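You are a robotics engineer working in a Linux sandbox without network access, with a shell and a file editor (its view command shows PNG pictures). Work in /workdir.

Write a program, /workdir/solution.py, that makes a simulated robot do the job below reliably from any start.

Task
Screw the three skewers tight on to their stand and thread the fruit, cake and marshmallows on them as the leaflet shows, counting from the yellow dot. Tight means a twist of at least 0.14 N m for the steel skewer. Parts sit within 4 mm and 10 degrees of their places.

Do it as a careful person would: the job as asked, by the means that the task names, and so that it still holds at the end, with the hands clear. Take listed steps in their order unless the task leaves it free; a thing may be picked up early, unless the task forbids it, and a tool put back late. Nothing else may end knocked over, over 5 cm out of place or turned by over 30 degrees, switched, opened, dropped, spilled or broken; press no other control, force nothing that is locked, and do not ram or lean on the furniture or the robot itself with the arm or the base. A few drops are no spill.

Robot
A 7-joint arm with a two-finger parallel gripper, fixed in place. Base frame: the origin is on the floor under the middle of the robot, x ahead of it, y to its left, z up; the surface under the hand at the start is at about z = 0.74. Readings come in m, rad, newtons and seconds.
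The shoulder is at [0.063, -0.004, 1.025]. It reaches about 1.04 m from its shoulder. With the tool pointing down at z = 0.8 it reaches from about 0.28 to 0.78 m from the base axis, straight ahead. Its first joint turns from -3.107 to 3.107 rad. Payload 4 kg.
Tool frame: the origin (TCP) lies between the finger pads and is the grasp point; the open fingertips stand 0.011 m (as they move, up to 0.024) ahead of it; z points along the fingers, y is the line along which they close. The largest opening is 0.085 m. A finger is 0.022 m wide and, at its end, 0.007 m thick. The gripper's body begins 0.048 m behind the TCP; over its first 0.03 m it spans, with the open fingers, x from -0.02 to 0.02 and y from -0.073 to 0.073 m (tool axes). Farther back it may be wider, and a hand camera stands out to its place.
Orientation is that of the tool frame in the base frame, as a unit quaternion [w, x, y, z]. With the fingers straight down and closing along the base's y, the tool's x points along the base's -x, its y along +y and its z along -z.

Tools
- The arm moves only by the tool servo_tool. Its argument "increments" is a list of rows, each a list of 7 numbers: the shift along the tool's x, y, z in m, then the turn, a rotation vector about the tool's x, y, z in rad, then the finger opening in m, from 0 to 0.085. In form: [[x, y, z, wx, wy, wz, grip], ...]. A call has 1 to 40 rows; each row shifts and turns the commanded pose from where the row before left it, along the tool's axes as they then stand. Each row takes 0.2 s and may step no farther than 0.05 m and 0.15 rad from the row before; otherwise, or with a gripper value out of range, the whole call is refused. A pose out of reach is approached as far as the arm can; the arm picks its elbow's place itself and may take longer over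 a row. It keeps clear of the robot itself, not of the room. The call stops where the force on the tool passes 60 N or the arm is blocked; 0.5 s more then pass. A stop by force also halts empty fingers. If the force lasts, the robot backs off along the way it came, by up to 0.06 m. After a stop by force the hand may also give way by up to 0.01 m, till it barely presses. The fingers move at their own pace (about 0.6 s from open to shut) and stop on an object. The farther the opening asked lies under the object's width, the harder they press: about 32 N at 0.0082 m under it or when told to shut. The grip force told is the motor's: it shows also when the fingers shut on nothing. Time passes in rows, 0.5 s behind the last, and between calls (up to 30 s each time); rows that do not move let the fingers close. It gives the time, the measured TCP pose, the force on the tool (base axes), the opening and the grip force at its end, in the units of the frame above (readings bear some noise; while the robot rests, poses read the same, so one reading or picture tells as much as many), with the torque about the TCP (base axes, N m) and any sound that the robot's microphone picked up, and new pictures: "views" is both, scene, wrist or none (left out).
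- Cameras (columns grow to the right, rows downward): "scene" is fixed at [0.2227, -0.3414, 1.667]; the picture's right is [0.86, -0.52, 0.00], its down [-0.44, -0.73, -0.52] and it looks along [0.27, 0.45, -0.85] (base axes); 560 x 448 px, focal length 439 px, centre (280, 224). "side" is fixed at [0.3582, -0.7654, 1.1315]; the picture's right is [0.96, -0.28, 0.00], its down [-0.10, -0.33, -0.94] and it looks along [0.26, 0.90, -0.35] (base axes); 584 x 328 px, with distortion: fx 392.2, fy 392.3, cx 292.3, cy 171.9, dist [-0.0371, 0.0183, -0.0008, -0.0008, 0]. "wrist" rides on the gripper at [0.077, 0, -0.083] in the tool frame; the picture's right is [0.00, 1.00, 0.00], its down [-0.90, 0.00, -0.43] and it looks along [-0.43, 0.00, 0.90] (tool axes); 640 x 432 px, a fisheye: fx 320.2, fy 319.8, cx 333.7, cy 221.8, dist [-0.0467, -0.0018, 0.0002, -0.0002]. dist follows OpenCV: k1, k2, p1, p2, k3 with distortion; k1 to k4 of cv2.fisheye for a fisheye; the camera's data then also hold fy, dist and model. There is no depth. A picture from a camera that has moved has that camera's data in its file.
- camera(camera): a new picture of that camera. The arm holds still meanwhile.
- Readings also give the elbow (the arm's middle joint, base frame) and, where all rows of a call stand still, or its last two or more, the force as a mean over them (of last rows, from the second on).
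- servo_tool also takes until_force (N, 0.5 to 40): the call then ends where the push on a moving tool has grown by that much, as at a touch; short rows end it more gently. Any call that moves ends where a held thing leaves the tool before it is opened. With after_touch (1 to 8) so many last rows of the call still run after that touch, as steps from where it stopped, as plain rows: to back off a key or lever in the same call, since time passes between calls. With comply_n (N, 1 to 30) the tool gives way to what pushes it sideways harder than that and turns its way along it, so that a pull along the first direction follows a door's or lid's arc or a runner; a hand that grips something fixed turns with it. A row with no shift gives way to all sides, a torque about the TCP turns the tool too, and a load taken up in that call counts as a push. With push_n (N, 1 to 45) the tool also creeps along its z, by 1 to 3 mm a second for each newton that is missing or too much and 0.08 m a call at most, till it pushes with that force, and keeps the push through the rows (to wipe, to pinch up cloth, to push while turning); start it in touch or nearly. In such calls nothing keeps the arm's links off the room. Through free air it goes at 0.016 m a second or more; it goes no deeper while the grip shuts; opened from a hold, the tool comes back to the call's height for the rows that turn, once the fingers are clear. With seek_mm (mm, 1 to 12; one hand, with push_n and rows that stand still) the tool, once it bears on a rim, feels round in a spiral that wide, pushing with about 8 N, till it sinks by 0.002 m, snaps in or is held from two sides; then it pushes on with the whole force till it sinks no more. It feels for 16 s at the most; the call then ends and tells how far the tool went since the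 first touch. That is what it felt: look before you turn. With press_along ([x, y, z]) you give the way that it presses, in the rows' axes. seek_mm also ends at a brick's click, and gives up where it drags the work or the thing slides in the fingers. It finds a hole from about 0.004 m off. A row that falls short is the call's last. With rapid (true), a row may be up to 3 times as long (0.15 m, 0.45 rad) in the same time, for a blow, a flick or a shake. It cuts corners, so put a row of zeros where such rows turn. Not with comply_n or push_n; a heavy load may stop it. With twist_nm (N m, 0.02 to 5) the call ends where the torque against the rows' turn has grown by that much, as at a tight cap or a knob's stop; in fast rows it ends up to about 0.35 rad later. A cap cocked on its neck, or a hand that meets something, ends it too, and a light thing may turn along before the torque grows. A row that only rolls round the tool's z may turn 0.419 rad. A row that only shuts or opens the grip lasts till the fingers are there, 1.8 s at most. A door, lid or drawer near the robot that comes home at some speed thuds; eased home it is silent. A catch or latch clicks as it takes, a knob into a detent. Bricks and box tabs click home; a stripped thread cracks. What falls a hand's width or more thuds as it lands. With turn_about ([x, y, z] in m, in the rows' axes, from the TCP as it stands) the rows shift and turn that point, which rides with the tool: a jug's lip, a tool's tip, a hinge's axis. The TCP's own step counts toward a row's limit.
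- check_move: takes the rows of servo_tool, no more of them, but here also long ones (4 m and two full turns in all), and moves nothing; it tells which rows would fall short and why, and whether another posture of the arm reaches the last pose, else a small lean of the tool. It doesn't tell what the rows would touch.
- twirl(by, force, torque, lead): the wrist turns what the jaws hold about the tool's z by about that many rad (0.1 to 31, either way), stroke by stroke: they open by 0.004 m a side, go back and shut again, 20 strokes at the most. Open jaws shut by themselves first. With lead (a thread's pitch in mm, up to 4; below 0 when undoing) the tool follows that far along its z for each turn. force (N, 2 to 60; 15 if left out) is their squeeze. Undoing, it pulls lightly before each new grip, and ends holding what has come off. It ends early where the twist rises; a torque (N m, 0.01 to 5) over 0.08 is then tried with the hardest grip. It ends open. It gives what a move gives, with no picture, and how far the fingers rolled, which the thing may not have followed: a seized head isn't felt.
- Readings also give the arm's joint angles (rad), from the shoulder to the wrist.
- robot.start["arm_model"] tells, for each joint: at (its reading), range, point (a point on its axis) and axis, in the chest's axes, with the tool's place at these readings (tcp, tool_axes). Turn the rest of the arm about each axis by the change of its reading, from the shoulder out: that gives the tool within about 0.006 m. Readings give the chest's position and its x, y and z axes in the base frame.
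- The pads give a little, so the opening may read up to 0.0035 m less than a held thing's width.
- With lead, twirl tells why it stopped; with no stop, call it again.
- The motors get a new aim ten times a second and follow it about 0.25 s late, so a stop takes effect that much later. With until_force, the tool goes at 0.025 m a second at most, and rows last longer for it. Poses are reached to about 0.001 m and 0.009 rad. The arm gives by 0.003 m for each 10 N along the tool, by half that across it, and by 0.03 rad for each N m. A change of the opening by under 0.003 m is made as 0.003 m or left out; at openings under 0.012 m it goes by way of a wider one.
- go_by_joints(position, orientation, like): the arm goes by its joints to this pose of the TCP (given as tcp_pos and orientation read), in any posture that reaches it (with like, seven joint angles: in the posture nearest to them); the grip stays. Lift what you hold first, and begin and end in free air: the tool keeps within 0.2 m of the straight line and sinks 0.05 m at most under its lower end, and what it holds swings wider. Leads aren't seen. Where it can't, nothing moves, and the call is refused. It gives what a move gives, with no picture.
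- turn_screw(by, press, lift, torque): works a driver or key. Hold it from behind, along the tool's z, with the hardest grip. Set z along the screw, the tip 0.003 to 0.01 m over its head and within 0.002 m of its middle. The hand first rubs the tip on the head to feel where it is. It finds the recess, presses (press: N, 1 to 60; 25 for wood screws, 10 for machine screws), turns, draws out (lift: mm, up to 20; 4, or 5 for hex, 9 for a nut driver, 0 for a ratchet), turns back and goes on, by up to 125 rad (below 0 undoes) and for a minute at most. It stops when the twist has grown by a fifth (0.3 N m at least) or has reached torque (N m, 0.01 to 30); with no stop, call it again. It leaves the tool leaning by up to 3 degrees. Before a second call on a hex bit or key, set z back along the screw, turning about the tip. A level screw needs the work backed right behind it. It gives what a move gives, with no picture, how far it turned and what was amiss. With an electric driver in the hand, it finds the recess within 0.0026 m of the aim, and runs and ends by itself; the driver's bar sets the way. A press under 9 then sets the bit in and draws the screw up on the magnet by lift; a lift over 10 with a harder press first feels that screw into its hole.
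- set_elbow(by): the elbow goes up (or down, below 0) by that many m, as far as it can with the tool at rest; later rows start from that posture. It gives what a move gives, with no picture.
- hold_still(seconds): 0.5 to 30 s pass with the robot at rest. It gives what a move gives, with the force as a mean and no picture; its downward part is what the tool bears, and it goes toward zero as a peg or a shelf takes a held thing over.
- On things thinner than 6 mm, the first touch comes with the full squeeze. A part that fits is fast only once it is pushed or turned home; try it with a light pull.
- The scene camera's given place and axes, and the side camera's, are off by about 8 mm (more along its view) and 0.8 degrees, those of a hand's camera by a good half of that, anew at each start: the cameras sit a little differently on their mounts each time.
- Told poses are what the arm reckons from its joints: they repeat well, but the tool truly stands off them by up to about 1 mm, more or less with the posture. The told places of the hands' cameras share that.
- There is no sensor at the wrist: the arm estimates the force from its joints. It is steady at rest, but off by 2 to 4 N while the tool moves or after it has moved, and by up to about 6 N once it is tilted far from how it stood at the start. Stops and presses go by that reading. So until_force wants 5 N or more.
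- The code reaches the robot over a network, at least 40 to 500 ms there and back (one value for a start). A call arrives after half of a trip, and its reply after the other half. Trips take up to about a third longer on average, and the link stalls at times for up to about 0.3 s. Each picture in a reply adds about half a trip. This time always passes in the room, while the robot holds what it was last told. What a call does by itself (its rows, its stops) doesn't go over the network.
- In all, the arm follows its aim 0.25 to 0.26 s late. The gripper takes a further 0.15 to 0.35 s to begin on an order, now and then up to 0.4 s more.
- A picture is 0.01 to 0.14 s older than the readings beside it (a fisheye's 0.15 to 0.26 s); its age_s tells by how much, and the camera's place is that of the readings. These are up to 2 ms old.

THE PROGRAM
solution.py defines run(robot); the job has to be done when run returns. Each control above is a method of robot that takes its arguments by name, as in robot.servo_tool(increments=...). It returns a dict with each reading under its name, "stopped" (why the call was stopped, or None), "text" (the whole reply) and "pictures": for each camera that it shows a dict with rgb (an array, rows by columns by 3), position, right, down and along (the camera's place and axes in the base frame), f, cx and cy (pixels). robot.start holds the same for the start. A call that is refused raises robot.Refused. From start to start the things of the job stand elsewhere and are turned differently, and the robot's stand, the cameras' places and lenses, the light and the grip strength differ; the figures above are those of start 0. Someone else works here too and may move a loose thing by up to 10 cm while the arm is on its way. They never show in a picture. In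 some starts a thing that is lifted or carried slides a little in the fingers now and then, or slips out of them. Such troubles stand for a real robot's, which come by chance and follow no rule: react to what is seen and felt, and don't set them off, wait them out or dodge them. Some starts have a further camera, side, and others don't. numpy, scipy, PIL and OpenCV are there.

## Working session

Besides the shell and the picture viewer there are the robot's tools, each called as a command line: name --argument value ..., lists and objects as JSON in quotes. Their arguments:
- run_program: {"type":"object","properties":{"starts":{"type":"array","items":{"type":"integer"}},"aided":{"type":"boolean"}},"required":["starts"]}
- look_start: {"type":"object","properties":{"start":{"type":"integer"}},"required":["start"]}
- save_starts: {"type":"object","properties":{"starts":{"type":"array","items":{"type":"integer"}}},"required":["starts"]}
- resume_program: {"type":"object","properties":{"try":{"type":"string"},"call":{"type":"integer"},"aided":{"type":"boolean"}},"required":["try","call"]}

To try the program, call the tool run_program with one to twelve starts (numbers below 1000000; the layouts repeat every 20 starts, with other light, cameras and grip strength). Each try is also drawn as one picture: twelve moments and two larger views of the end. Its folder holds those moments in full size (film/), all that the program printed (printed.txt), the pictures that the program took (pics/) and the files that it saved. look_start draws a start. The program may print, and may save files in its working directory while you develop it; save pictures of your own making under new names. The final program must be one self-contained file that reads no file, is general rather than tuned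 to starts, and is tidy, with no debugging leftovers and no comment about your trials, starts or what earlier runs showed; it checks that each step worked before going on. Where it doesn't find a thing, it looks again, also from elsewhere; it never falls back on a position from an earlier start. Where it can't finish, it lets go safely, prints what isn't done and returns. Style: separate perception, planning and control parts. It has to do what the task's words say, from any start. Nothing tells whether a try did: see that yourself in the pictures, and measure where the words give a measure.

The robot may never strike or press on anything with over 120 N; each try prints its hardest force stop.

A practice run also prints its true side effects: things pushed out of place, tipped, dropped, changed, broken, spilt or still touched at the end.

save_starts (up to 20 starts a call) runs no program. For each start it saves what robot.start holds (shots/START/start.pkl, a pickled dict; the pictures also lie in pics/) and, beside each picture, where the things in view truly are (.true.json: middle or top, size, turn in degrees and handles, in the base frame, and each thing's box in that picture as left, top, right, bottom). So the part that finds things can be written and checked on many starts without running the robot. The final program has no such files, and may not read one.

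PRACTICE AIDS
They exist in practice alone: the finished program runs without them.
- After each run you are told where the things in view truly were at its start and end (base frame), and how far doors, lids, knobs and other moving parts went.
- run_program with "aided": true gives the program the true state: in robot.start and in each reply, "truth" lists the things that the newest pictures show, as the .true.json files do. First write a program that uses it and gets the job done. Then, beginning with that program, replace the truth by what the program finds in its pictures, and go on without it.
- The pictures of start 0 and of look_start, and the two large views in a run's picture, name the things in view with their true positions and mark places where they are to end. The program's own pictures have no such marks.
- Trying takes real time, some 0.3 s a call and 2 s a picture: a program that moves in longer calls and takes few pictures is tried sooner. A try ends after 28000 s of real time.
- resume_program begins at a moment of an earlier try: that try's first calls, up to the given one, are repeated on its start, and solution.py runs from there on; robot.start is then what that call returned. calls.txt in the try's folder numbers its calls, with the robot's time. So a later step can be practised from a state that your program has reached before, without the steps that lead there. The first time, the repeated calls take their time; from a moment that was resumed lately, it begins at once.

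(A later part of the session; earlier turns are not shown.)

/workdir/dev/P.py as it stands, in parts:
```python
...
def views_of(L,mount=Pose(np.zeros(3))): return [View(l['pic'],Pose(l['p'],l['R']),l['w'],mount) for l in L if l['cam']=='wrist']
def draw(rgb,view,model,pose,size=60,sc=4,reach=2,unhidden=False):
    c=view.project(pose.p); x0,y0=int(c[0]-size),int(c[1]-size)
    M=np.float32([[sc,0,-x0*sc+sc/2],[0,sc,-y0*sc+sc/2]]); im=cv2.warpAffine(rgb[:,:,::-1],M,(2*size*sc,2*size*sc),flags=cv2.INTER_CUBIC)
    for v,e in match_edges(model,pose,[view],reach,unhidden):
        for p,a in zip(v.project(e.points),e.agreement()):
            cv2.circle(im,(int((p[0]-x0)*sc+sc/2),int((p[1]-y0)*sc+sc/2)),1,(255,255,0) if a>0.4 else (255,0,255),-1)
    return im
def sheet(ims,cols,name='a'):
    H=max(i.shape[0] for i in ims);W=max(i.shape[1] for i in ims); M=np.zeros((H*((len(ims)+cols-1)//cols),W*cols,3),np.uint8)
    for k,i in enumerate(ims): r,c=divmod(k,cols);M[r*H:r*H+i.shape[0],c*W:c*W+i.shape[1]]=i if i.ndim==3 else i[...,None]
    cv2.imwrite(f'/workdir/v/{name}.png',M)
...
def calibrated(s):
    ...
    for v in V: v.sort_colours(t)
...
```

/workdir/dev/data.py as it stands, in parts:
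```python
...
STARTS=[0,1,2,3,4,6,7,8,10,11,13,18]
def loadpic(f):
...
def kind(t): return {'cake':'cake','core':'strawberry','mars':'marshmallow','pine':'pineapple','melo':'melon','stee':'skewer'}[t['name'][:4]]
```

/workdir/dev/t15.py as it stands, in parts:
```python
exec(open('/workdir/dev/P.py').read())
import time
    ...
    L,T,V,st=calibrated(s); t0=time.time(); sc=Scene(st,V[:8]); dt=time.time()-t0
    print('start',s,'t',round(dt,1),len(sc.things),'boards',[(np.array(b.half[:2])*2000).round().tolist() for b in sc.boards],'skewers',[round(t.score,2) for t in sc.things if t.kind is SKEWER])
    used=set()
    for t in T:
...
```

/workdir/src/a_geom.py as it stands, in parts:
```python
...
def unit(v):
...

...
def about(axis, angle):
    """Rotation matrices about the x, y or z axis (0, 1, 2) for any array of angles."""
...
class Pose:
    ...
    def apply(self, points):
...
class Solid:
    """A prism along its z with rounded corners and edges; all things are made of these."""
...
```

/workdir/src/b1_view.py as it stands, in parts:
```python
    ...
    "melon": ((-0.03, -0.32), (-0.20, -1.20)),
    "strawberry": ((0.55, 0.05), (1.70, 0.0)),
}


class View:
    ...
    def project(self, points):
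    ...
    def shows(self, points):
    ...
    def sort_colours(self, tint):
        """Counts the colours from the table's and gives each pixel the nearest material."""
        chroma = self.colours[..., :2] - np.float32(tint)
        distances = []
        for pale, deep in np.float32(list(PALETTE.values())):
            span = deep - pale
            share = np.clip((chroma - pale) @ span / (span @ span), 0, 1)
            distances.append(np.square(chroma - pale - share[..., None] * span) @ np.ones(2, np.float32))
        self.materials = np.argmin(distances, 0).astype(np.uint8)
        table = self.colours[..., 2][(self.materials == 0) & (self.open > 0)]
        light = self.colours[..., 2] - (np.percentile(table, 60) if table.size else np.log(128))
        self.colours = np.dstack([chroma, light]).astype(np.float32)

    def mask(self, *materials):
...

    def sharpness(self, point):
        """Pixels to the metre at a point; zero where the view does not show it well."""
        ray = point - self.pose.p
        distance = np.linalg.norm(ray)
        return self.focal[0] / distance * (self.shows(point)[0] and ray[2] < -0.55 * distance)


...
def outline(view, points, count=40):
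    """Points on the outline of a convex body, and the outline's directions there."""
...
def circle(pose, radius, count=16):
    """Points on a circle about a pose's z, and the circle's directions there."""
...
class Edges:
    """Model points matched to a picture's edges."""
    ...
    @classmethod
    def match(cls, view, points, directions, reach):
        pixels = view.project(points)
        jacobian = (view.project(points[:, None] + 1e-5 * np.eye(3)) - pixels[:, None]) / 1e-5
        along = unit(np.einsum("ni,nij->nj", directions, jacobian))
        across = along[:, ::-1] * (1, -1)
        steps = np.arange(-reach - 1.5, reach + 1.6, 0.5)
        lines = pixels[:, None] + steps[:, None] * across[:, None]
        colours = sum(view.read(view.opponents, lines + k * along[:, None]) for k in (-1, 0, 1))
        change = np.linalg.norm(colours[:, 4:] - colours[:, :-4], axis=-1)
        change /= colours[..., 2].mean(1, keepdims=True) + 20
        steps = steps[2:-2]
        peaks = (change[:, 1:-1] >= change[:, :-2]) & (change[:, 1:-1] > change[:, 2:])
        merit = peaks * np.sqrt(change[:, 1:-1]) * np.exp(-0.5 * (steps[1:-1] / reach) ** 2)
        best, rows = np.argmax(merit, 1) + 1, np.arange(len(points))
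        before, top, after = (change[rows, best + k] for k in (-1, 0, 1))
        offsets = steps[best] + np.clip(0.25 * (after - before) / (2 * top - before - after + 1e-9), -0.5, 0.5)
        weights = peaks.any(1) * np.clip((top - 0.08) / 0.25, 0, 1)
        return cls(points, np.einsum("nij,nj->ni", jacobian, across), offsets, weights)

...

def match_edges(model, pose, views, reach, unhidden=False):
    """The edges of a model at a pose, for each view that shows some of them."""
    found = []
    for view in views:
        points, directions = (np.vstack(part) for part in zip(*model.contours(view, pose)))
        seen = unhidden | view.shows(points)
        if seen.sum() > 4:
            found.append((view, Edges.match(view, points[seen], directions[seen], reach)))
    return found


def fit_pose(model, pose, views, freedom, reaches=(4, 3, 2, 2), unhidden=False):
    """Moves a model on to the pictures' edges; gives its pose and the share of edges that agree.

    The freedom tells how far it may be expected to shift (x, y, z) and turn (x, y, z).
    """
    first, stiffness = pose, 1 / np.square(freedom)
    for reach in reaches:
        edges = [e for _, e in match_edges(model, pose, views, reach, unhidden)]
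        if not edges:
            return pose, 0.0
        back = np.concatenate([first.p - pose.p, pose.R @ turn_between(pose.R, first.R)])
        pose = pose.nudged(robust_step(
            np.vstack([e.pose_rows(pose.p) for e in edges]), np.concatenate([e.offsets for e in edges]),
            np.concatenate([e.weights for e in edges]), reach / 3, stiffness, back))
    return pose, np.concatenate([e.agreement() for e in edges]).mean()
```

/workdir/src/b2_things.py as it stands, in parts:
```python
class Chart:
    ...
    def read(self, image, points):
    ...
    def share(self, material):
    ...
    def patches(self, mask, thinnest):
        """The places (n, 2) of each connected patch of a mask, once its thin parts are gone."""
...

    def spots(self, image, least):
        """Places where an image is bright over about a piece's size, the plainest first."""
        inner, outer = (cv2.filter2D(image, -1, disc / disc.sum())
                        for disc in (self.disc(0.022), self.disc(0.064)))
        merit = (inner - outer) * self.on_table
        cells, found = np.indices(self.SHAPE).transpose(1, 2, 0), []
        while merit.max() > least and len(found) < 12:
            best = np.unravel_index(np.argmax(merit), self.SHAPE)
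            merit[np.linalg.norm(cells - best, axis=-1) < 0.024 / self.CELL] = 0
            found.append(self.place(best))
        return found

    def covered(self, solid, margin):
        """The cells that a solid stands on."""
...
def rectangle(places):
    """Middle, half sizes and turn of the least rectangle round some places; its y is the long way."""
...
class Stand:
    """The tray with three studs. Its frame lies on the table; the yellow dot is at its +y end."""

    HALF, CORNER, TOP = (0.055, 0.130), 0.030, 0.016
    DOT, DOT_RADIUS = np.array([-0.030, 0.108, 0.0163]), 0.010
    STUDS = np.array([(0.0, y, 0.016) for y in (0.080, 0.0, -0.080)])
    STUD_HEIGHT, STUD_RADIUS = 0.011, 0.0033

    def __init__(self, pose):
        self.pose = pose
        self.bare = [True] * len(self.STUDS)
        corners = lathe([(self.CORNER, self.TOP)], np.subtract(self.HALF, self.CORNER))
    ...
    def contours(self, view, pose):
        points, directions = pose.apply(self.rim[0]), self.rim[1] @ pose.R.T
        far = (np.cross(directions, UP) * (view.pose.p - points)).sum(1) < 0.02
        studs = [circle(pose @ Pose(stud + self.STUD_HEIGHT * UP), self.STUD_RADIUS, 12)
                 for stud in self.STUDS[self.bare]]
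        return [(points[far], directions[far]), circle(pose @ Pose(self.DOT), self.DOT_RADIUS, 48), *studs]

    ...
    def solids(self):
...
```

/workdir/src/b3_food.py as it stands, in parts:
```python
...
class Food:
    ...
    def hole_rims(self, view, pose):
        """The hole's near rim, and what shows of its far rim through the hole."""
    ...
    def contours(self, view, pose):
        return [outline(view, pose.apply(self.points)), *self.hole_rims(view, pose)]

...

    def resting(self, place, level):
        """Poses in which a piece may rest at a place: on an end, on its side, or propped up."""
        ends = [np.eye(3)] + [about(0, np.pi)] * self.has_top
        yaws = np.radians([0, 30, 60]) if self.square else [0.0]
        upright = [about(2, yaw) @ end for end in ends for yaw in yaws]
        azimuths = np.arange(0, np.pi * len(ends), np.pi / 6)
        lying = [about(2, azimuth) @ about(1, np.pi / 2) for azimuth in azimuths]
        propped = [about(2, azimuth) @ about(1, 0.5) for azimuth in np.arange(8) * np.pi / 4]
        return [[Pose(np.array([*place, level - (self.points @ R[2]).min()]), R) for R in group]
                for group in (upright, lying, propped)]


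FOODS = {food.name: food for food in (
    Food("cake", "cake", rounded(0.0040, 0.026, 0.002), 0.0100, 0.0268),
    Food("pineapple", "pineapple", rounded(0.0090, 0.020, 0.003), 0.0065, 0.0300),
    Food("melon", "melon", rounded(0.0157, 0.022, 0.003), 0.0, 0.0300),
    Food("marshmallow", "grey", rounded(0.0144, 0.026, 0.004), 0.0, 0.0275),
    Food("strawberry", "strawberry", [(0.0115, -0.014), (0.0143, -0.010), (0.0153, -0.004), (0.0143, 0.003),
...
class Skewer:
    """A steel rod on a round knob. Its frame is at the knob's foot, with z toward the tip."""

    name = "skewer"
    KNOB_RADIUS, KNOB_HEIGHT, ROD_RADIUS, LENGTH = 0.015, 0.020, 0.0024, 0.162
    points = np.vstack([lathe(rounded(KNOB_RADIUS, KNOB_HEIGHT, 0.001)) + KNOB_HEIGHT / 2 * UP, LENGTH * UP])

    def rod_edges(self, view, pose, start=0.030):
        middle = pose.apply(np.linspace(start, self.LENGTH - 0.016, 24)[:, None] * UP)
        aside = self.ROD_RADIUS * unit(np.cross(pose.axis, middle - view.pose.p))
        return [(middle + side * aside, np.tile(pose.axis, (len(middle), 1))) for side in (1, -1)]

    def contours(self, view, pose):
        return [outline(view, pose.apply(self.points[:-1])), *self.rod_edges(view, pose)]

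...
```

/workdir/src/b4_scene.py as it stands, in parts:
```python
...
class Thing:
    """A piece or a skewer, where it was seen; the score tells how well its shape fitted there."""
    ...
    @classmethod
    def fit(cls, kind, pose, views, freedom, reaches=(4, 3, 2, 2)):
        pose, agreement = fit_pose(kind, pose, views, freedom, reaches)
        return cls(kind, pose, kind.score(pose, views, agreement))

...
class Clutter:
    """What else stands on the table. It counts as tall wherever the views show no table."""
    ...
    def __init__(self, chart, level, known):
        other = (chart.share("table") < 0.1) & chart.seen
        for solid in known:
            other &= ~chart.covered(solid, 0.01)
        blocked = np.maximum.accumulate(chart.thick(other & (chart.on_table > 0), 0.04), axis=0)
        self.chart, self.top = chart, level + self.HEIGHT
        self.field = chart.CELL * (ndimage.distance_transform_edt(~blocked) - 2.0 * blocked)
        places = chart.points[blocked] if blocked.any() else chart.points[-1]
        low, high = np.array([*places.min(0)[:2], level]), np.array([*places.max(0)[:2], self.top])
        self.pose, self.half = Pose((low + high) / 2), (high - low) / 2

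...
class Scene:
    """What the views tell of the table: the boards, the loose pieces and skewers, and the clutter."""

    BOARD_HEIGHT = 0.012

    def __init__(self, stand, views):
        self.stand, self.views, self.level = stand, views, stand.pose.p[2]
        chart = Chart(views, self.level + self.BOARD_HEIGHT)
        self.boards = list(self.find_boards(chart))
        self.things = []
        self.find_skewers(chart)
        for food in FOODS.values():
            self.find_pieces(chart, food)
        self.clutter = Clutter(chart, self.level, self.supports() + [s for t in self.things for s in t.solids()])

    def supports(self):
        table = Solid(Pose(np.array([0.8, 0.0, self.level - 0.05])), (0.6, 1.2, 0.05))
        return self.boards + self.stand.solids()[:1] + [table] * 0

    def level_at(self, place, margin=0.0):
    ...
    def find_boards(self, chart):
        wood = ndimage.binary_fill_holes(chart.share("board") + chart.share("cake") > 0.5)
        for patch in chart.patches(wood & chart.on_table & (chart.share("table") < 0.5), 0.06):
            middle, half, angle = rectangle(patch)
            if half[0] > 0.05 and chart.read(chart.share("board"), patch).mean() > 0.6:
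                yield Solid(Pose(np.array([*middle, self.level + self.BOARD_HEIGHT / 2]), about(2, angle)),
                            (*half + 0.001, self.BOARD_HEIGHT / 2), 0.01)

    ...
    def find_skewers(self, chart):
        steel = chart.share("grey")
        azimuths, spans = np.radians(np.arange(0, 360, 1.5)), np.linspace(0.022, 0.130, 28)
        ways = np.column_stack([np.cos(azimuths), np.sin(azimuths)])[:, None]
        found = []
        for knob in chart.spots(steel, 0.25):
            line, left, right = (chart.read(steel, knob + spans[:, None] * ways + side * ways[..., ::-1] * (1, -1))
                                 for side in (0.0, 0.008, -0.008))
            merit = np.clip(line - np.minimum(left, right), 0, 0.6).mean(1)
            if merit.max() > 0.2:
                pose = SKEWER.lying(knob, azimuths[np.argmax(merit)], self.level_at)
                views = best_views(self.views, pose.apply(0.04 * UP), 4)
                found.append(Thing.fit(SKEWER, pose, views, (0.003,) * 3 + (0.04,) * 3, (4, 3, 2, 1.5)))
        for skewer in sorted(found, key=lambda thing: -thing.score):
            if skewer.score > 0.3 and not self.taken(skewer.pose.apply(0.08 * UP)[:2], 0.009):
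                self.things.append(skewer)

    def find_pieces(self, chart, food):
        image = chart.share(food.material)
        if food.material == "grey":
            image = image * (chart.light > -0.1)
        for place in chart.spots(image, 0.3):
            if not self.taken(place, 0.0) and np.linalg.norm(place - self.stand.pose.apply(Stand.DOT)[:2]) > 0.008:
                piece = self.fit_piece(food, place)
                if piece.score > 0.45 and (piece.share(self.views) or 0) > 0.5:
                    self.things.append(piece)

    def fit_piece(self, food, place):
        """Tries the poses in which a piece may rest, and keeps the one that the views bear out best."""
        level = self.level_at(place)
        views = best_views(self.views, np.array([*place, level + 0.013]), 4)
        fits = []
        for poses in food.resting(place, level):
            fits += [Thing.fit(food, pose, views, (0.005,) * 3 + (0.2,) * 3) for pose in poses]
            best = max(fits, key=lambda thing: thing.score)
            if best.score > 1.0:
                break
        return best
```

View /workdir/v/a.png

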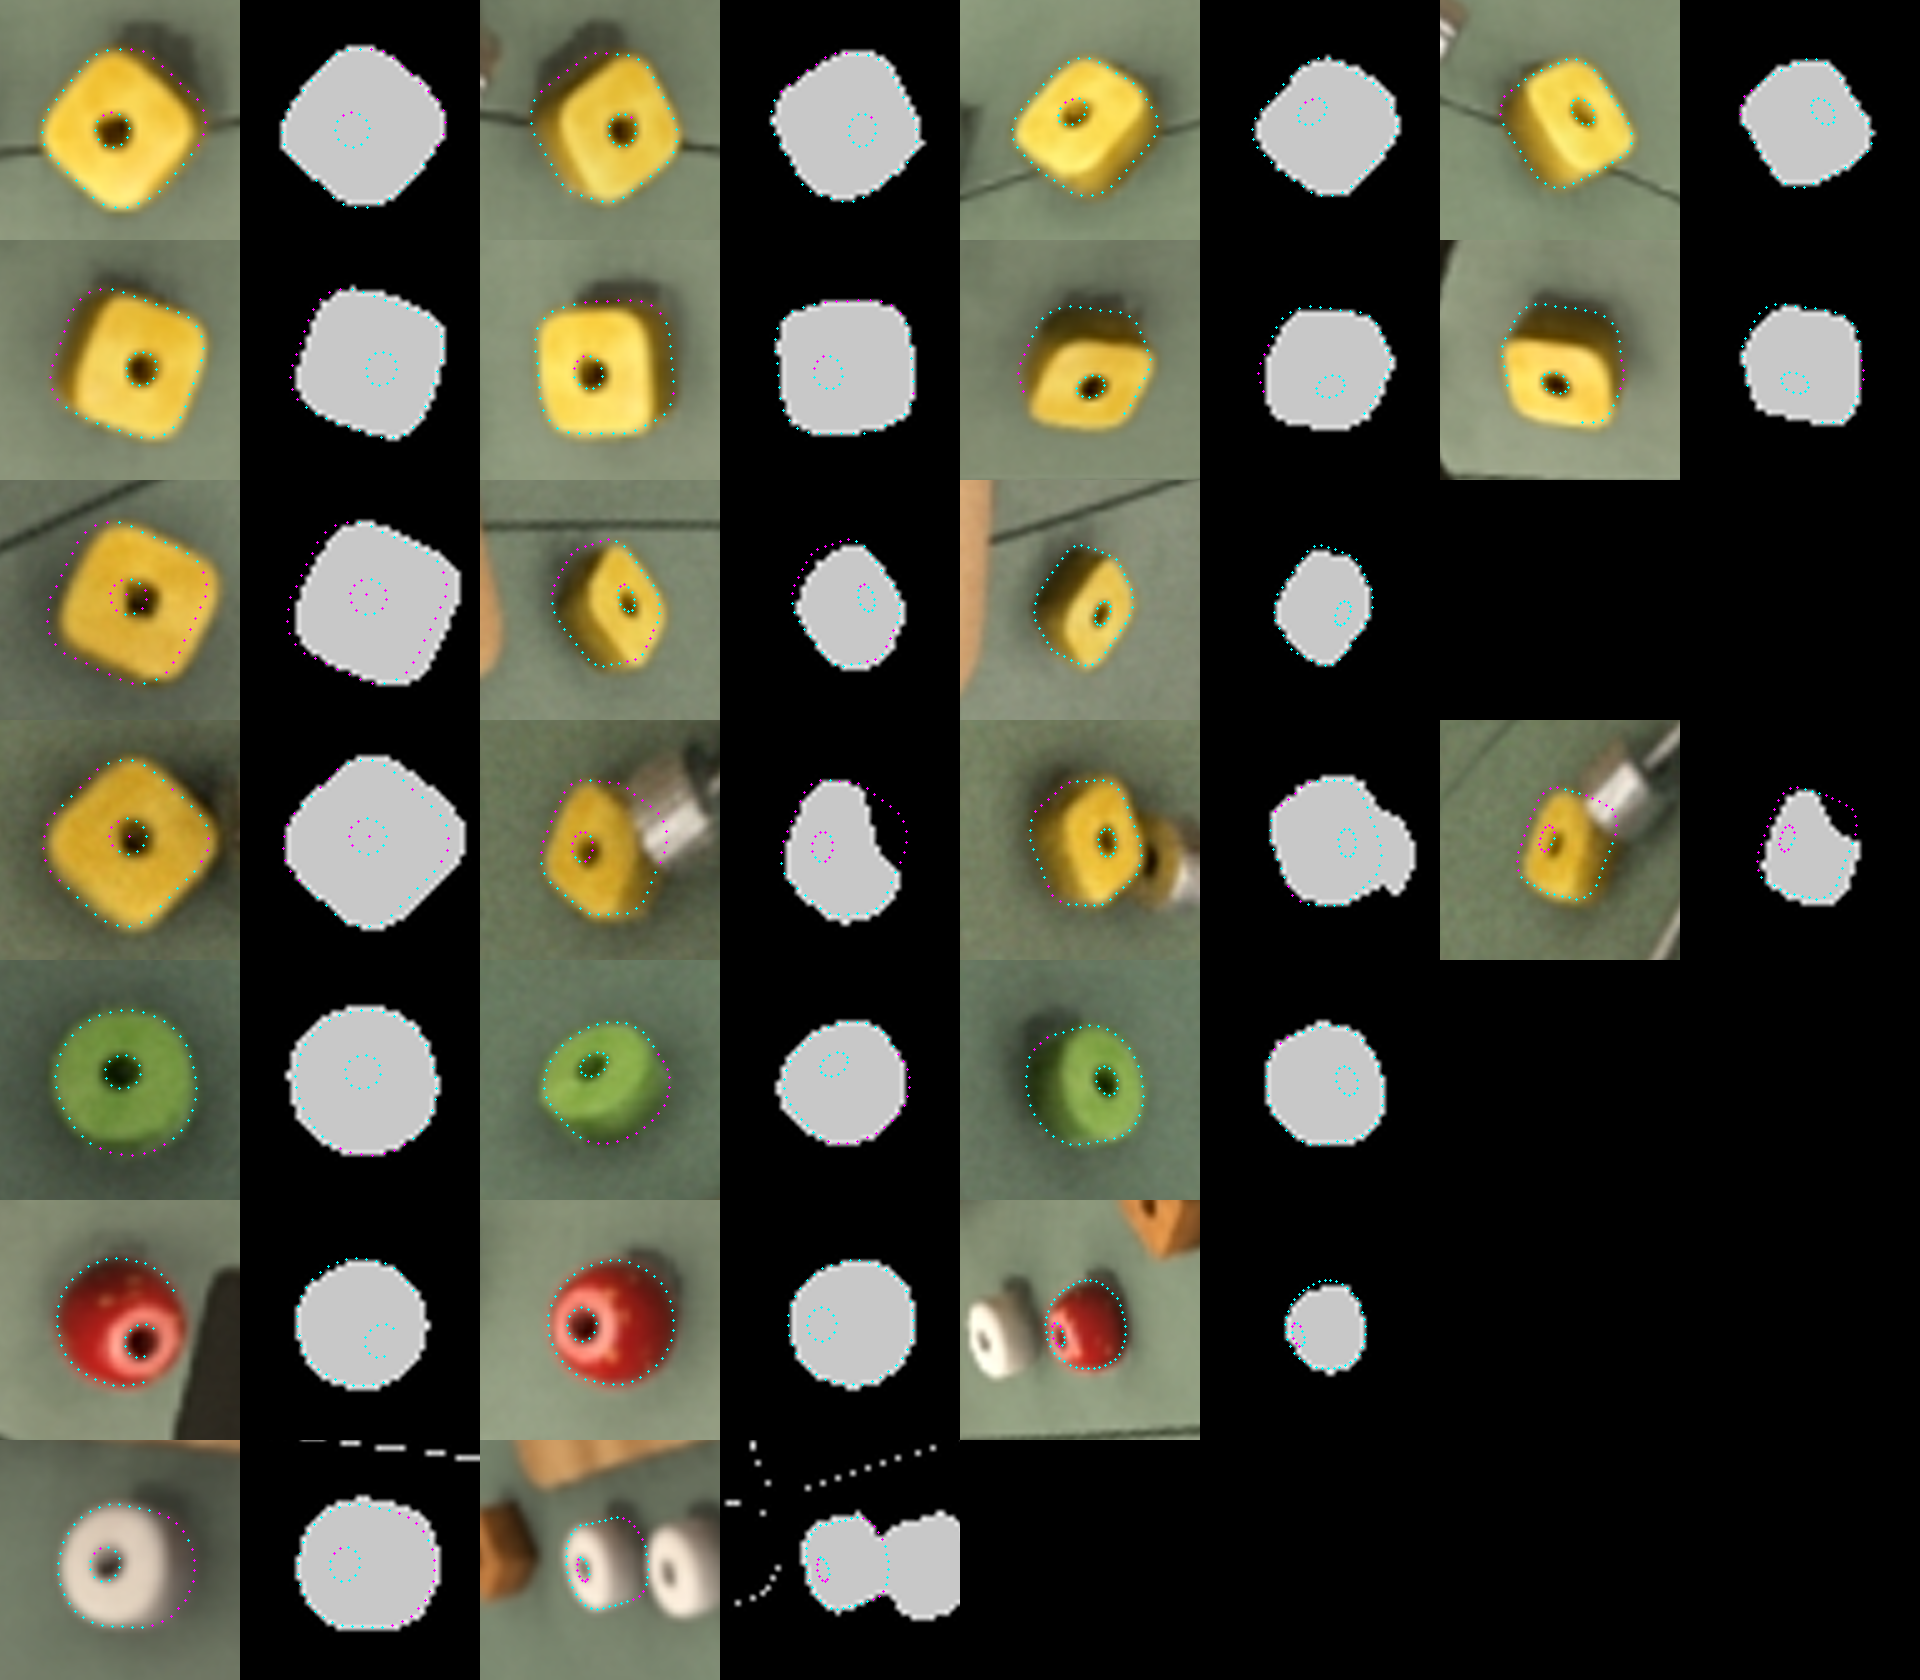

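```bash
cd /workdir; python3 - <<'EOF'
s=open('src/b1_view.py').read()
s=s.replace('''    def match(cls, view, points, directions, reach):
''','''    def match(cls, view, points, directions, reach, material=None, bounding=False):
        """Looks across each point for an edge; bounding points prefer the end of the material."""
''')
s=s.replace('''        change /= colours[..., 2].mean(1, keepdims=True) + 20
''','''        change /= colours[..., 2].mean(1, keepdims=True) + 20
        if np.any(bounding):
            inside = view.read(view.likeness(material), lines[bounding])
            change[bounding] = 0.5 * np.tanh(change[bounding]) + 0.7 * np.abs(inside[:, 4:] - inside[:, :-4])
''')
s=s.replace('''        merit = peaks * np.sqrt(change[:, 1:-1]) * np.exp(-0.5 * (steps[1:-1] / reach) ** 2)
''','''        merit = peaks * np.minimum(change[:, 1:-1], 0.8) * np.exp(-0.5 * (steps[1:-1] / reach) ** 2)
''')
s=s.replace('''    def sharpness(self, point):''','''    def likeness(self, material):
        if material not in self.likenesses:
            self.likenesses[material] = cv2.GaussianBlur(np.float32(self.mask(material)), (0, 0), 0.9)
        return self.likenesses[material]

    def sharpness(self, point):''')
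s=s.replace('''        self.materials = np.argmin(distances, 0).astype(np.uint8)
''','''        self.materials, self.likenesses = np.argmin(distances, 0).astype(np.uint8), {}
''')
a=s.index('def match_edges');b=s.index('def fit_pose')
s=s[:a]+'''def match_edges(model, pose, views, reach):
    """The edges of a model at a pose, for each view that shows some of them.

    A model's contours are two lists of (points, directions): where its material ends, and others.
    """
    found = []
    for view in views:
        bounds, others = model.contours(view, pose)
        points, directions = (np.vstack(part) for part in zip(*bounds, *others))
        bounding = np.arange(len(points)) < sum(len(part) for part, _ in bounds)
        seen = view.shows(points)
        if seen.sum() > 4:
            found.append((view, Edges.match(view, points[seen], directions[seen], reach,
                                            model.material, bounding[seen])))
    return found


'''+s[b:]
s=s.replace('reaches=(4, 3, 2, 2), unhidden=False)','reaches=(4, 3, 2, 2))').replace('views, reach, unhidden)]','views, reach)]')
s=s.replace('first, stiffness = pose, 1 / np.square(freedom)','first, stiffness = pose, 10 / np.square(freedom)')
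open('src/b1_view.py','w').write(s)

s=open('src/b2_things.py').read()
s=s.replace('''        return [(points[far], directions[far]), circle(pose @ Pose(self.DOT), self.DOT_RADIUS, 48), *studs]''',
'''        return [], [(points[far], directions[far]), circle(pose @ Pose(self.DOT), self.DOT_RADIUS, 48), *studs]''')
s=s.replace('''    HALF, CORNER, TOP = (0.055''','''    material = "grey"
    HALF, CORNER, TOP = (0.055''')
s=s.replace('''        merit = (inner - outer) * self.on_table
''','''        merit = (inner - outer) * allowed
''').replace('def spots(self, image, least):','def spots(self, image, least, allowed):')
open('src/b2_things.py','w').write(s)

s=open('src/b3_food.py').read()
s=s.replace('''        return [outline(view, pose.apply(self.points)), *self.hole_rims(view, pose)]''','''        return [outline(view, pose.apply(self.points))], self.hole_rims(view, pose)''')
s=s.replace('''        return [outline(view, pose.apply(self.points[:-1])), *self.rod_edges(view, pose)]''','''        return [outline(view, pose.apply(self.points[:-1])), *self.rod_edges(view, pose)], []''')
s=s.replace('''    name = "skewer"
''','''    name, material = "skewer", "grey"
''')
a=s.index('    def resting');b=s.index('FOODS = ')
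s=s[:a]+'''    def resting(self, place, level):
        """Poses in which a piece may rest at a place: upright, on its side, or in some odd way."""
        upright = [about(2, yaw) for yaw in np.radians([0, 30, 60] if self.square else [0])]
        azimuths = np.arange(0, 2 * np.pi, np.pi / 6)
        lying = [about(2, azimuth) @ about(1, np.pi / 2 + 0.12 * self.has_top)
                 for azimuth in azimuths[:12 if self.has_top else 6]]
        odd = [about(2, azimuth) @ about(1, 0.5) @ R for azimuth in azimuths[::2] for R in upright]
        odd += [about(0, np.pi)] * self.has_top
        return [[Pose(np.array([*place, level - (self.points @ R[2]).min()]), R) for R in group]
                for group in (upright, lying, odd)]


'''+s[b:]
open('src/b3_food.py','w').write(s)

s=open('src/b4_scene.py').read()
s=s.replace('''        other = (chart.share("table") < 0.1) & chart.seen
''','''        other = (chart.share("table") < 0.2) & chart.seen
''').replace("(chart.on_table > 0), 0.04), axis=0)","(chart.on_table > 0), 0.055), axis=0)")
s=s.replace('''        self.things = []
        self.find_skewers(chart)
        for food in FOODS.values():
            self.find_pieces(chart, food)
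        self.clutter = Clutter(chart, self.level, self.supports() + [s for t in self.things for s in t.solids()])
''','''        self.clutter = Clutter(chart, self.level, self.supports())
        self.free = (chart.on_table > 0) & (self.clutter.field > 0.012) & (chart.points[..., 0] < 0.95)
        self.things = []
        self.find_skewers(chart)
        for food in FOODS.values():
            self.find_pieces(chart, food)
''')
s=s.replace('''        table = Solid(Pose(np.array([0.8, 0.0, self.level - 0.05])), (0.6, 1.2, 0.05))
        return self.boards + self.stand.solids()[:1] + [table] * 0
''','''        return self.boards + self.stand.solids()[:1]
''')
s=s.replace('chart.spots(steel, 0.25)','chart.spots(steel, 0.25, self.free & ~chart.covered(self.stand.solids()[0], 0.005))').replace('chart.spots(image, 0.3)','chart.spots(image, 0.3, self.free)')
s=s.replace('''            merit = np.clip(line - np.minimum(left, right), 0, 0.6).mean(1)
            if merit.max() > 0.2:''','''            merit = np.percentile(np.clip(line - (left + right) / 2, 0, 0.7), [15, 30, 50, 70], axis=1).mean(0)
            if merit.max() > 0.2:''')
s=s.replace('''(0.003,) * 3 + (0.04,) * 3, (4, 3, 2, 1.5)))''','''(0.006,) * 3 + (0.1,) * 3, (4, 3, 2, 2))); found[-1].merit=merit.max()''')
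a=s.index('        fits = []')
s=s[:a]+'''        best = Thing(food, Pose(np.array([*place, level])))
        for poses, (rise, tilt, doubt) in zip(food.resting(place, level), self.RESTS):
            if best.score < 1.15 - 3 * doubt:
                for pose in poses:
                    piece = Thing.fit(food, pose, views, (0.01, 0.01, rise, tilt, tilt, 1.0))
                    piece.score -= doubt
                    best = max(best, piece, key=lambda thing: thing.score)
        return best
'''
s=s.replace('''    BOARD_HEIGHT = 0.012
''','''    BOARD_HEIGHT = 0.012
    RESTS = ((0.001, 0.005, 0.0), (0.001, 0.03, 0.02), (0.008, 0.5, 0.05))  # leeway in z and tilt, and doubt
''')
open('src/b4_scene.py','w').write(s)
s=open('dev/P.py').read().replace(',reach=2,unhidden=False',',reach=2').replace(',reach,unhidden)',',reach)')
open('dev/P.py','w').write(s)
s=open('dev/t15.py').read().replace("[round(t.score,2) for","[(round(t.score,2),round(float(t.merit),2)) for")
open('dev/t15.py','w').write(s)
EOF
python3 dev/t15.py 2>&1 | sed 's/np.float64//g'
```

```text
start 0 t 3.2 19 boards [[202.0, 202.0], [136.0, 202.0]] skewers [((0.61), 0.68), ((0.57), 0.7), ((0.44), 0.47), ((0.32), 0.36)]
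   cake [0.469 0.501 0.753] [-0.5 -0.4 -0.1] tilt 0 0 dyaw 16 score 0.87
   melon [ 0.617 -0.008  0.755] [ 0.2 -0.1  0.5] tilt 90 90 dyaw 0 score 0.64
   pineapple [0.549 0.002 0.755] [-0.1 -0.9  0.9] tilt 90 90 dyaw 0 score 0.75
   skewer [0.762 0.072 0.749] [-0.4 -0.3 -1. ] tilt 95 95 dyaw 0 score 0.57
start 1 t 3.4 18 boards [[136.0, 204.0], [196.0, 212.0]] skewers [((0.66), 0.64), ((0.66), 0.7), ((0.59), 0.7)]
   cake [0.48  0.159 0.753] [ 0.1 -1.8 -0.1] tilt 0 0 dyaw 15 score 0.88
   strawberry [0.64  0.04  0.754] [-0.6 -2.6  0.7] tilt 97 91 dyaw 0 score 0.72
   cake [0.649 0.296 0.753] [ 0.2 -2.5 -0.1] tilt 0 0 dyaw 11 score 0.83
   skewer [ 0.489 -0.19   0.749] [-2.9 -3.3  1.3] tilt 94 95 dyaw 0 score 0.59
start 2 t 3.0 18 boards [[136.0, 204.0], [196.0, 203.0]] skewers [((0.66), 0.7), ((0.66), 0.68), ((0.5), 0.53)]
   cake [0.47  0.449 0.753] [-0.6  1.3 -0.1] tilt 0 0 dyaw 14 score 0.82
   strawberry [0.64  0.66  0.754] [-1.   0.8  0.3] tilt 97 103 dyaw 0 score 0.98
   cake [0.732 0.328 0.753] [ 0.8  2.9 -0.9] tilt 10 0 dyaw 3 score 0.87
   cake [0.473 0.237 0.753] [-1.9 -0.4 -0.4] tilt 11 0 dyaw 0 score 0.78
   skewer [ 0.823 -0.012  0.749] [ 0.7  2.1 -0.1] tilt 94 95 dyaw 0 score 0.5
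start 3 t 4.3 18 boards [[196.0, 213.0], [136.0, 206.0]] skewers [((0.64), 0.69), ((0.61), 0.7), ((0.56), 0.7)]
   cake [0.471 0.194 0.753] [ 0.2 -1.  -0.1] tilt 0 0 dyaw -11 score 0.85
   marshmallow [0.495 0.25  0.753] [ 0.2 -1.1  1.2] tilt 90 90 dyaw 0 score 0.81
   cake [0.73  0.095 0.753] [ 0.4 -0.4 -0.3] tilt 0 0 dyaw -9 score 0.78
   skewer [ 0.712 -0.406  0.749] [-0.4 -1.7  1.1] tilt 94 95 dyaw 0 score 0.56
start 4 t 3.8 18 boards [[134.0, 172.0], [202.0, 202.0]] skewers [((0.56), 0.7), ((0.52), 0.7), ((0.5), 0.56), ((0.33), 0.23)]
   cake [0.707 0.293 0.754] [ 0.8 -0.5  0.1] tilt 90 90 dyaw 0 score 0.46
   strawberry [0.58  0.371 0.754] [-0.1  1.1  0.5] tilt 97 103 dyaw 0 score 0.96
   MISSED marshmallow [0.524 0.27  0.753] 0
   cake [0.549 0.527 0.753] [ 0.4  0.9 -0. ] tilt 0 0 dyaw -23 score 0.68
   skewer [0.728 0.077 0.749] [-0.5  1.2  0.5] tilt 95 95 dyaw 0 score 0.52
start 6 t 3.2 18 boards [[137.0, 203.0], [197.0, 203.0]] skewers [((0.68), 0.7), ((0.53), 0.58), ((0.45), 0.45), ((0.34), 0.24)]
   cake [0.47  0.296 0.753] [-0.5  0.1 -0.1] tilt 0 0 dyaw 13 score 0.75
   MISSED marshmallow [0.55  0.33  0.765] 0
   cake [0.533 0.55  0.753] [-1.7 -1.3 -0. ] tilt 0 0 dyaw 9 score 0.79
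   strawberry [0.506 0.439 0.757] [-0.3 -0.2 -0.4] tilt 41 26 dyaw 0 score 0.71
   cake [0.777 0.502 0.753] [-1.4  0.8  1.6] tilt 12 0 dyaw -2 score 0.85
   skewer [0.699 0.166 0.749] [-0.9  0.6  0.4] tilt 95 95 dyaw 0 score 0.68
start 7 t 3.1 19 boards [[134.0, 204.0], [196.0, 204.0]] skewers [((0.68), 0.7), ((0.66), 0.69), ((0.58), 0.7)]
   cake [0.491 0.349 0.754] [ 2.8  0.9 -0.1] tilt 90 90 dyaw 0 score 0.73
   cake [0.748 0.227 0.754] [ 2.3 -1.2 -0. ] tilt 90 90 dyaw 0 score 0.45
   cake [0.467 0.19  0.753] [0.7 1.8 1.3] tilt 10 0 dyaw 0 score 0.84
   skewer [ 0.731 -0.073  0.749] [0.5 0.  0.8] tilt 95 95 dyaw 0 score 0.68
   EXTRA marshmallow [0.839 0.042 0.756] 0.46
start 8 t 3.3 21 boards [[136.0, 204.0], [196.0, 204.0]] skewers [((0.63), 0.7), ((0.59), 0.7), ((0.57), 0.7)]
   cake [0.476 0.136 0.753] [-0.2 -0.5  0.1] tilt 0 0 dyaw -9 score 0.78
   pineapple [ 0.62  -0.16   0.755] [0.1 0.7 1.8] tilt 28 30 dyaw 0 score 1.02
   cake [0.675 0.423 0.753] [-0.8 -0.4 -0.3] tilt 0 0 dyaw 3 score 0.75
   cake [0.508 0.406 0.753] [ 0.2 -0.1 -0.1] tilt 0 0 dyaw -13 score 0.81
   skewer [ 0.44  -0.082  0.749] [-0.3  0.   1.1] tilt 95 95 dyaw 0 score 0.59
   EXTRA melon [ 0.942 -0.603  0.757] 0.52
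   EXTRA melon [ 0.946 -0.565  0.757] 0.58
   EXTRA marshmallow [0.849 0.041 0.755] 0.52
start 10 t 3.4 20 boards [[196.0, 202.0], [137.0, 204.0]] skewers [((0.65), 0.7), ((0.51), 0.43), ((0.5), 0.7), ((0.3), 0.22)]
   MISSED marshmallow [ 0.68  -0.058  0.753] 0
   cake [ 0.761 -0.122  0.753] [ 0.5 -1.7 -0.5] tilt 12 0 dyaw -1 score 0.87
   cake [0.491 0.058 0.754] [-0.8 -1.9  0.1] tilt 90 90 dyaw 0 score 0.74
   skewer [ 0.75  -0.629  0.755] [ 3.5 -5.  -0.7] tilt 88 90 dyaw 0 score 0.51
   EXTRA cake [ 0.906 -0.648  0.759] 0.48
   EXTRA strawberry [ 0.913 -0.683  0.755] 0.48
start 11 t 3.5 19 boards [[137.0, 205.0], [196.0, 204.0]] skewers [((0.72), 0.69), ((0.64), 0.7), ((0.58), 0.7)]
   pineapple [ 0.463 -0.315  0.75 ] [ 1.2 -1.6  0.1] tilt 0 0 dyaw -7 score 1.1
   cake [0.469 0.105 0.753] [ 0.3 -0.8 -0.1] tilt 0 0 dyaw 10 score 0.91
   marshmallow [0.651 0.143 0.753] [ 0.3 -1.3  1.4] tilt 90 90 dyaw 0 score 0.94
   melon [ 0.639 -0.306  0.755] [-0.2 -0.8  0.8] tilt 90 90 dyaw 0 score 0.71
   cake [0.707 0.392 0.753] [ 0.4 -2.  -0. ] tilt 0 0 dyaw 8 score 0.88
   skewer [ 0.424 -0.358  0.749] [1.3 0.3 2.8] tilt 94 95 dyaw 0 score 0.64
   EXTRA marshmallow [ 0.412 -0.648  0.754] 0.45
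start 13 t 2.8 20 boards [[134.0, 204.0], [196.0, 210.0]] skewers [((0.71), 0.7), ((0.69), 0.7), ((0.67), 0.69), ((0.37), 0.34)]
   cake [0.465 0.036 0.753] [-2.5 -1.2  0. ] tilt 0 0 dyaw -1 score 0.96
   pineapple [ 0.607 -0.488  0.757] [-2.1  0.1 -0.4] tilt 27 28 dyaw 0 score 1.12
   cake [0.482 0.22  0.753] [-2.1  0.6  0.4] tilt 14 0 dyaw -2 score 0.88
   skewer [ 0.757 -0.287  0.749] [-1.6 -0.5  0.2] tilt 94 95 dyaw 0 score 0.67
   EXTRA marshmallow [0.821 0.036 0.76 ] 0.48
start 18 t 3.9 18 boards [[136.0, 204.0], [196.0, 202.0]] skewers [((0.7), 0.7), ((0.69), 0.7), ((0.54), 0.69)]
   cake [0.503 0.486 0.754] [-1.1 -0.8 -0.2] tilt 90 90 dyaw 0 score 0.76
   marshmallow [0.683 0.626 0.753] [-1.7 -2.4  1.1] tilt 90 90 dyaw 0 score 1.06
   cake [0.492 0.557 0.753] [-0.7 -2.  -0. ] tilt 0 0 dyaw -10 score 0.85
   pineapple [ 0.512 -0.066  0.756] [-2.3 -0.2  0.5] tilt 27 31 dyaw 0 score 1.11
   skewer [0.453 0.182 0.749] [-1.1 -0.3  2.3] tilt 94 95 dyaw 0 score 0.7
```

```bash
cd /workdir; cat > dev/t17.py <<'EOF'
exec(open('/workdir/dev/P.py').read())
res={k:{} for k in FOODS}
for s in STARTS:
    L,T,V,st=calibrated(s)
    for t in T:
        k=kind(t)
        if k=='skewer' or t['tilt']>3: continue
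        f=FOODS[k]; p=Pose(np.array(t['centre']),about(2,np.radians(t['yaw'])))
        for v in V:
            if v.sharpness(p.p)<750: continue
            pts,d=outline(v,p.apply(f.points))
            if not v.shows(pts).all(): continue
            px=v.project(pts); t_=unit(np.roll(px,-1,0)-np.roll(px,1,0)); n=t_[:,::-1]*(1,-1); n*=np.sign(((px-px.mean(0))*n).sum(1))[:,None]
            st_=np.arange(-4,4.01,0.25); m=v.read(v.likeness(f.material),px[:,None]+st_[:,None]*n[:,None])
            o=m.sum(1)*0.25-4.125; ok=(m[:,0]>0.7)&(m[:,-1]<0.3)
            if ok.sum()>30:
                A=np.c_[n[ok],np.ones(ok.sum())]; x=np.linalg.lstsq(A,o[ok],rcond=None)[0]; res[k].setdefault(s,[]).append((x[2],np.std(o[ok]-A@x)))
for k,r in res.items(): print(k,[float(np.median(np.array(x)[:,0]).round(2)) for x in r.values()],'sd',np.median(np.vstack(list(r.values()))[:,1]).round(2))
EOF
python3 dev/t17.py
```

```text
cake [-1.22, -1.03, -1.43, -1.31, -1.03, -1.5, -1.45, -1.5, -0.83, -1.15, -0.99, -1.21] sd 0.37
pineapple [0.17, 0.03, 0.05, 0.53, 0.36, 0.11, -0.05, 0.47, 0.51, 0.47, 0.02, 0.07] sd 0.35
melon [0.58, 0.33, 0.6, 0.51, 0.52, -0.67, 0.55, 0.5, 0.61, 0.78, 0.27, 0.5] sd 0.36
marshmallow [0.39, 0.35, -0.18, 0.5, 0.37, 0.39, 0.36, 0.67, 0.67, 0.58, 0.28, 0.38] sd 0.37
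strawberry [0.43, 0.22, 0.46, 0.8, 0.26, 0.24, 0.21, 0.5, 0.59, 0.67, 0.43, 0.49] sd 0.26
```

```bash
cd /workdir; python3 - <<'EOF'
s=open('src/b1_view.py').read()
s=s.replace('''        if material not in self.likenesses:
            self.likenesses[material] = cv2.GaussianBlur(np.float32(self.mask(material)), (0, 0), 0.9)
''','''        """A material's mask with a soft rim, drawn back by as much as its colour bleeds."""
        if material not in self.likenesses:
            mask = self.mask(material)
            depth = cv2.distanceTransform(mask, cv2.DIST_L2, 5) - cv2.distanceTransform(1 - mask, cv2.DIST_L2, 5)
            depth = cv2.GaussianBlur(depth + 0.5 - mask, (0, 0), 0.8) - BLEED.get(material, 0.4)
            self.likenesses[material] = 0.5 + 0.5 * np.tanh(depth / 1.1)
''')
s=s.replace('''    "strawberry": ((0.55, 0.05), (1.70, 0.0)),
}
''','''    "strawberry": ((0.55, 0.05), (1.70, 0.0)),
}
BLEED = {"cake": -1.1, "pineapple": 0.25}    # pixels by which a material's mask outgrows the thing
''')
open('src/b1_view.py','w').write(s)
s=open('src/b4_scene.py').read()
a=s.index('        wood = ');b=s.index('                yield Solid')
s=s[:a]+'''        for patch in chart.patches((chart.share("board") > 0.5) & chart.on_table, 0.014):
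            middle, half, angle = rectangle(patch)
            if half[0] > 0.05 and len(patch) * chart.CELL ** 2 > 2.4 * half.prod():
'''+s[b:]
s=s.replace('''                found.append(Thing.fit(SKEWER, pose, views, (0.006,) * 3 + (0.1,) * 3, (4, 3, 2, 2))); found[-1].merit=merit.max()
''','''                found.append(Thing.fit(SKEWER, pose, views, (0.006,) * 3 + (0.1,) * 3))
                found[-1].score += merit.max()
''').replace('skewer.score > 0.3 and','skewer.score > 0.8 and').replace('self.clutter.field > 0.012','self.clutter.field > 0.018')
open('src/b4_scene.py','w').write(s)
s=open('dev/t15.py').read().replace("[(round(t.score,2),round(float(t.merit),2)) for","[round(float(t.score),2) for")
s=s.replace("SC={}","ims=[]").replace("    used=set()","""    used=set(); ch=sc.clutter.chart; im=np.dstack([ch.share('table')*120,ch.share('table')*120+60*sc.free,(sc.clutter.field<0)*200+ch.share('board')*100]); ims.append(np.ascontiguousarray(im[::-2,::-2]).clip(0,255).astype(np.uint8))""")+"sheet(ims,4)\n"
open('dev/t15.py','w').write(s)
EOF
python3 dev/t15.py 2>&1 | sed 's/np.float64//g'
```

```text
start 0 t 2.3 18 boards [[136.0, 204.0], [196.0, 206.0]] skewers [1.29, 1.22, 0.87]
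   pineapple [ 0.722 -0.044  0.75 ] [ 0.1 -0.2 -0.2] tilt 0 0 dyaw -6 score 0.92
   melon [ 0.617 -0.008  0.755] [-0.1  0.5  0.6] tilt 90 90 dyaw 0 score 0.61
   pineapple [0.549 0.002 0.755] [ 0.2 -0.8  1. ] tilt 90 90 dyaw 0 score 0.73
   skewer [0.762 0.072 0.749] [-0.3 -0.1 -1.1] tilt 94 95 dyaw 0 score 1.22
start 1 t 2.7 18 boards [[136.0, 206.0], [196.0, 204.0]] skewers [1.34, 1.27, 1.26]
   marshmallow [0.574 0.338 0.753] [-0.1 -2.6  0.1] tilt 0 0 dyaw 0 score 0.98
   strawberry [0.64  0.04  0.754] [-0.9 -2.5  0.8] tilt 97 91 dyaw 0 score 0.74
   skewer [ 0.489 -0.19   0.749] [-2.9 -3.6  1.3] tilt 94 95 dyaw 0 score 1.27
start 2 t 2.1 18 boards [[136.0, 206.0], [196.0, 203.0]] skewers [1.38, 1.31, 1.0]
   strawberry [0.64  0.66  0.754] [-1.2  0.8  0.3] tilt 97 103 dyaw 0 score 0.96
   pineapple [ 0.764 -0.204  0.75 ] [ 0.4  1.  -0.2] tilt 0 0 dyaw -5 score 1.05
   skewer [ 0.823 -0.012  0.749] [ 0.7  2.  -0.3] tilt 94 95 dyaw 0 score 1.0
start 3 t 3.2 18 boards [[196.0, 207.0], [136.0, 206.0]] skewers [1.35, 1.32, 1.3]
   marshmallow [0.495 0.25  0.753] [ 0.7 -0.9  1.3] tilt 90 90 dyaw 0 score 0.89
   skewer [ 0.712 -0.406  0.749] [-0.6 -1.7  0.8] tilt 94 95 dyaw 0 score 1.3
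start 4 t 3.5 18 boards [[138.0, 204.0], [194.0, 202.0]] skewers [1.27, 1.21, 1.06]
   cake [0.707 0.293 0.754] [0.1 1.6 0.1] tilt 90 90 dyaw 0 score 0.66
   strawberry [0.58  0.371 0.754] [-0.1  1.3  0.4] tilt 97 103 dyaw 0 score 1.0
   skewer [0.728 0.077 0.749] [-0.3  1.4 -0.1] tilt 95 95 dyaw 0 score 1.21
start 6 t 2.6 18 boards [[137.0, 204.0], [198.0, 203.0]] skewers [1.34, 1.07, 0.86]
   melon [ 0.555 -0.035  0.763] [-0.7  1.2 -0.6] tilt 12 0 dyaw 0 score 0.86
   strawberry [0.506 0.439 0.757] [-0.3 -0.2 -0.5] tilt 35 26 dyaw 0 score 0.85
   skewer [0.699 0.166 0.749] [-1.   0.8  0.3] tilt 95 95 dyaw 0 score 1.34
start 7 t 2.5 18 boards [[134.0, 204.0], [196.0, 204.0]] skewers [1.35, 1.35, 1.24]
   cake [0.491 0.349 0.754] [1.9 0.5 0. ] tilt 90 90 dyaw 0 score 0.92
   cake [0.748 0.227 0.754] [ 1.8 -0.1  0.1] tilt 90 90 dyaw 0 score 0.77
   skewer [ 0.731 -0.073  0.749] [ 0.4 -0.1  0.7] tilt 94 95 dyaw 0 score 1.35
start 8 t 2.4 21 boards [[136.0, 204.0], [196.0, 204.0]] skewers [1.33, 1.33, 1.26]
   pineapple [ 0.62  -0.16   0.755] [0.1 0.8 1.5] tilt 28 30 dyaw 0 score 1.04
   skewer [ 0.44  -0.082  0.749] [-0.2  0.5  0.4] tilt 95 95 dyaw 0 score 1.33
   EXTRA melon [ 0.943 -0.604  0.758] 0.51
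   EXTRA melon [ 0.946 -0.566  0.758] 0.58
   EXTRA marshmallow [0.844 0.034 0.761] 0.47
start 10 t 2.9 20 boards [[196.0, 204.0], [137.0, 204.0]] skewers [1.41, 1.25, 1.08, 0.9]
   cake [0.62  0.132 0.765] [-0.2 -0.4  0. ] tilt 0 0 dyaw -8 score 0.82
   cake [0.491 0.058 0.754] [ 0.2 -0.4  0.1] tilt 90 90 dyaw 0 score 1.06
   skewer [ 0.75  -0.629  0.755] [ 9.4 -5.7  1.1] tilt 92 90 dyaw 0 score 1.08
   EXTRA cake [ 0.906 -0.646  0.757] 0.49
start 11 t 2.0 18 boards [[138.0, 207.0], [196.0, 206.0]] skewers [1.4, 1.34, 1.27]
   pineapple [ 0.463 -0.315  0.75 ] [ 1.2 -1.7  0.1] tilt 0 0 dyaw -7 score 1.1
   pineapple [ 0.769 -0.265  0.75 ] [ 0.5 -1.   0.3] tilt 0 0 dyaw 9 score 0.98
   marshmallow [0.651 0.143 0.753] [ 0.3 -1.2  1.3] tilt 90 90 dyaw 0 score 1.04
   melon [ 0.639 -0.306  0.755] [-0.1 -0.5  0.7] tilt 90 90 dyaw 0 score 0.82
   skewer [ 0.424 -0.358  0.749] [1.  0.2 1.6] tilt 94 95 dyaw 0 score 1.34
start 13 t 1.7 18 boards [[134.0, 204.0], [196.0, 204.0]] skewers [1.41, 1.35, 1.32]
   pineapple [ 0.607 -0.488  0.757] [-2.1  0.  -0.5] tilt 28 28 dyaw 0 score 1.14
   skewer [ 0.757 -0.287  0.749] [-2.  -0.4 -0. ] tilt 94 95 dyaw 0 score 1.32
start 18 t 3.1 18 boards [[136.0, 204.0], [196.0, 203.0]] skewers [1.36, 1.33, 1.19]
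   cake [0.503 0.486 0.754] [-1.1 -0.8  0.1] tilt 90 90 dyaw 0 score 1.06
   marshmallow [0.683 0.626 0.753] [-1.6 -2.3  1. ] tilt 90 90 dyaw 0 score 1.08
   pineapple [ 0.512 -0.066  0.756] [-2.4 -0.1  0.4] tilt 27 31 dyaw 0 score 1.08
   skewer [0.453 0.182 0.749] [-1.1 -0.2  2.1] tilt 94 95 dyaw 0 score 1.36
```

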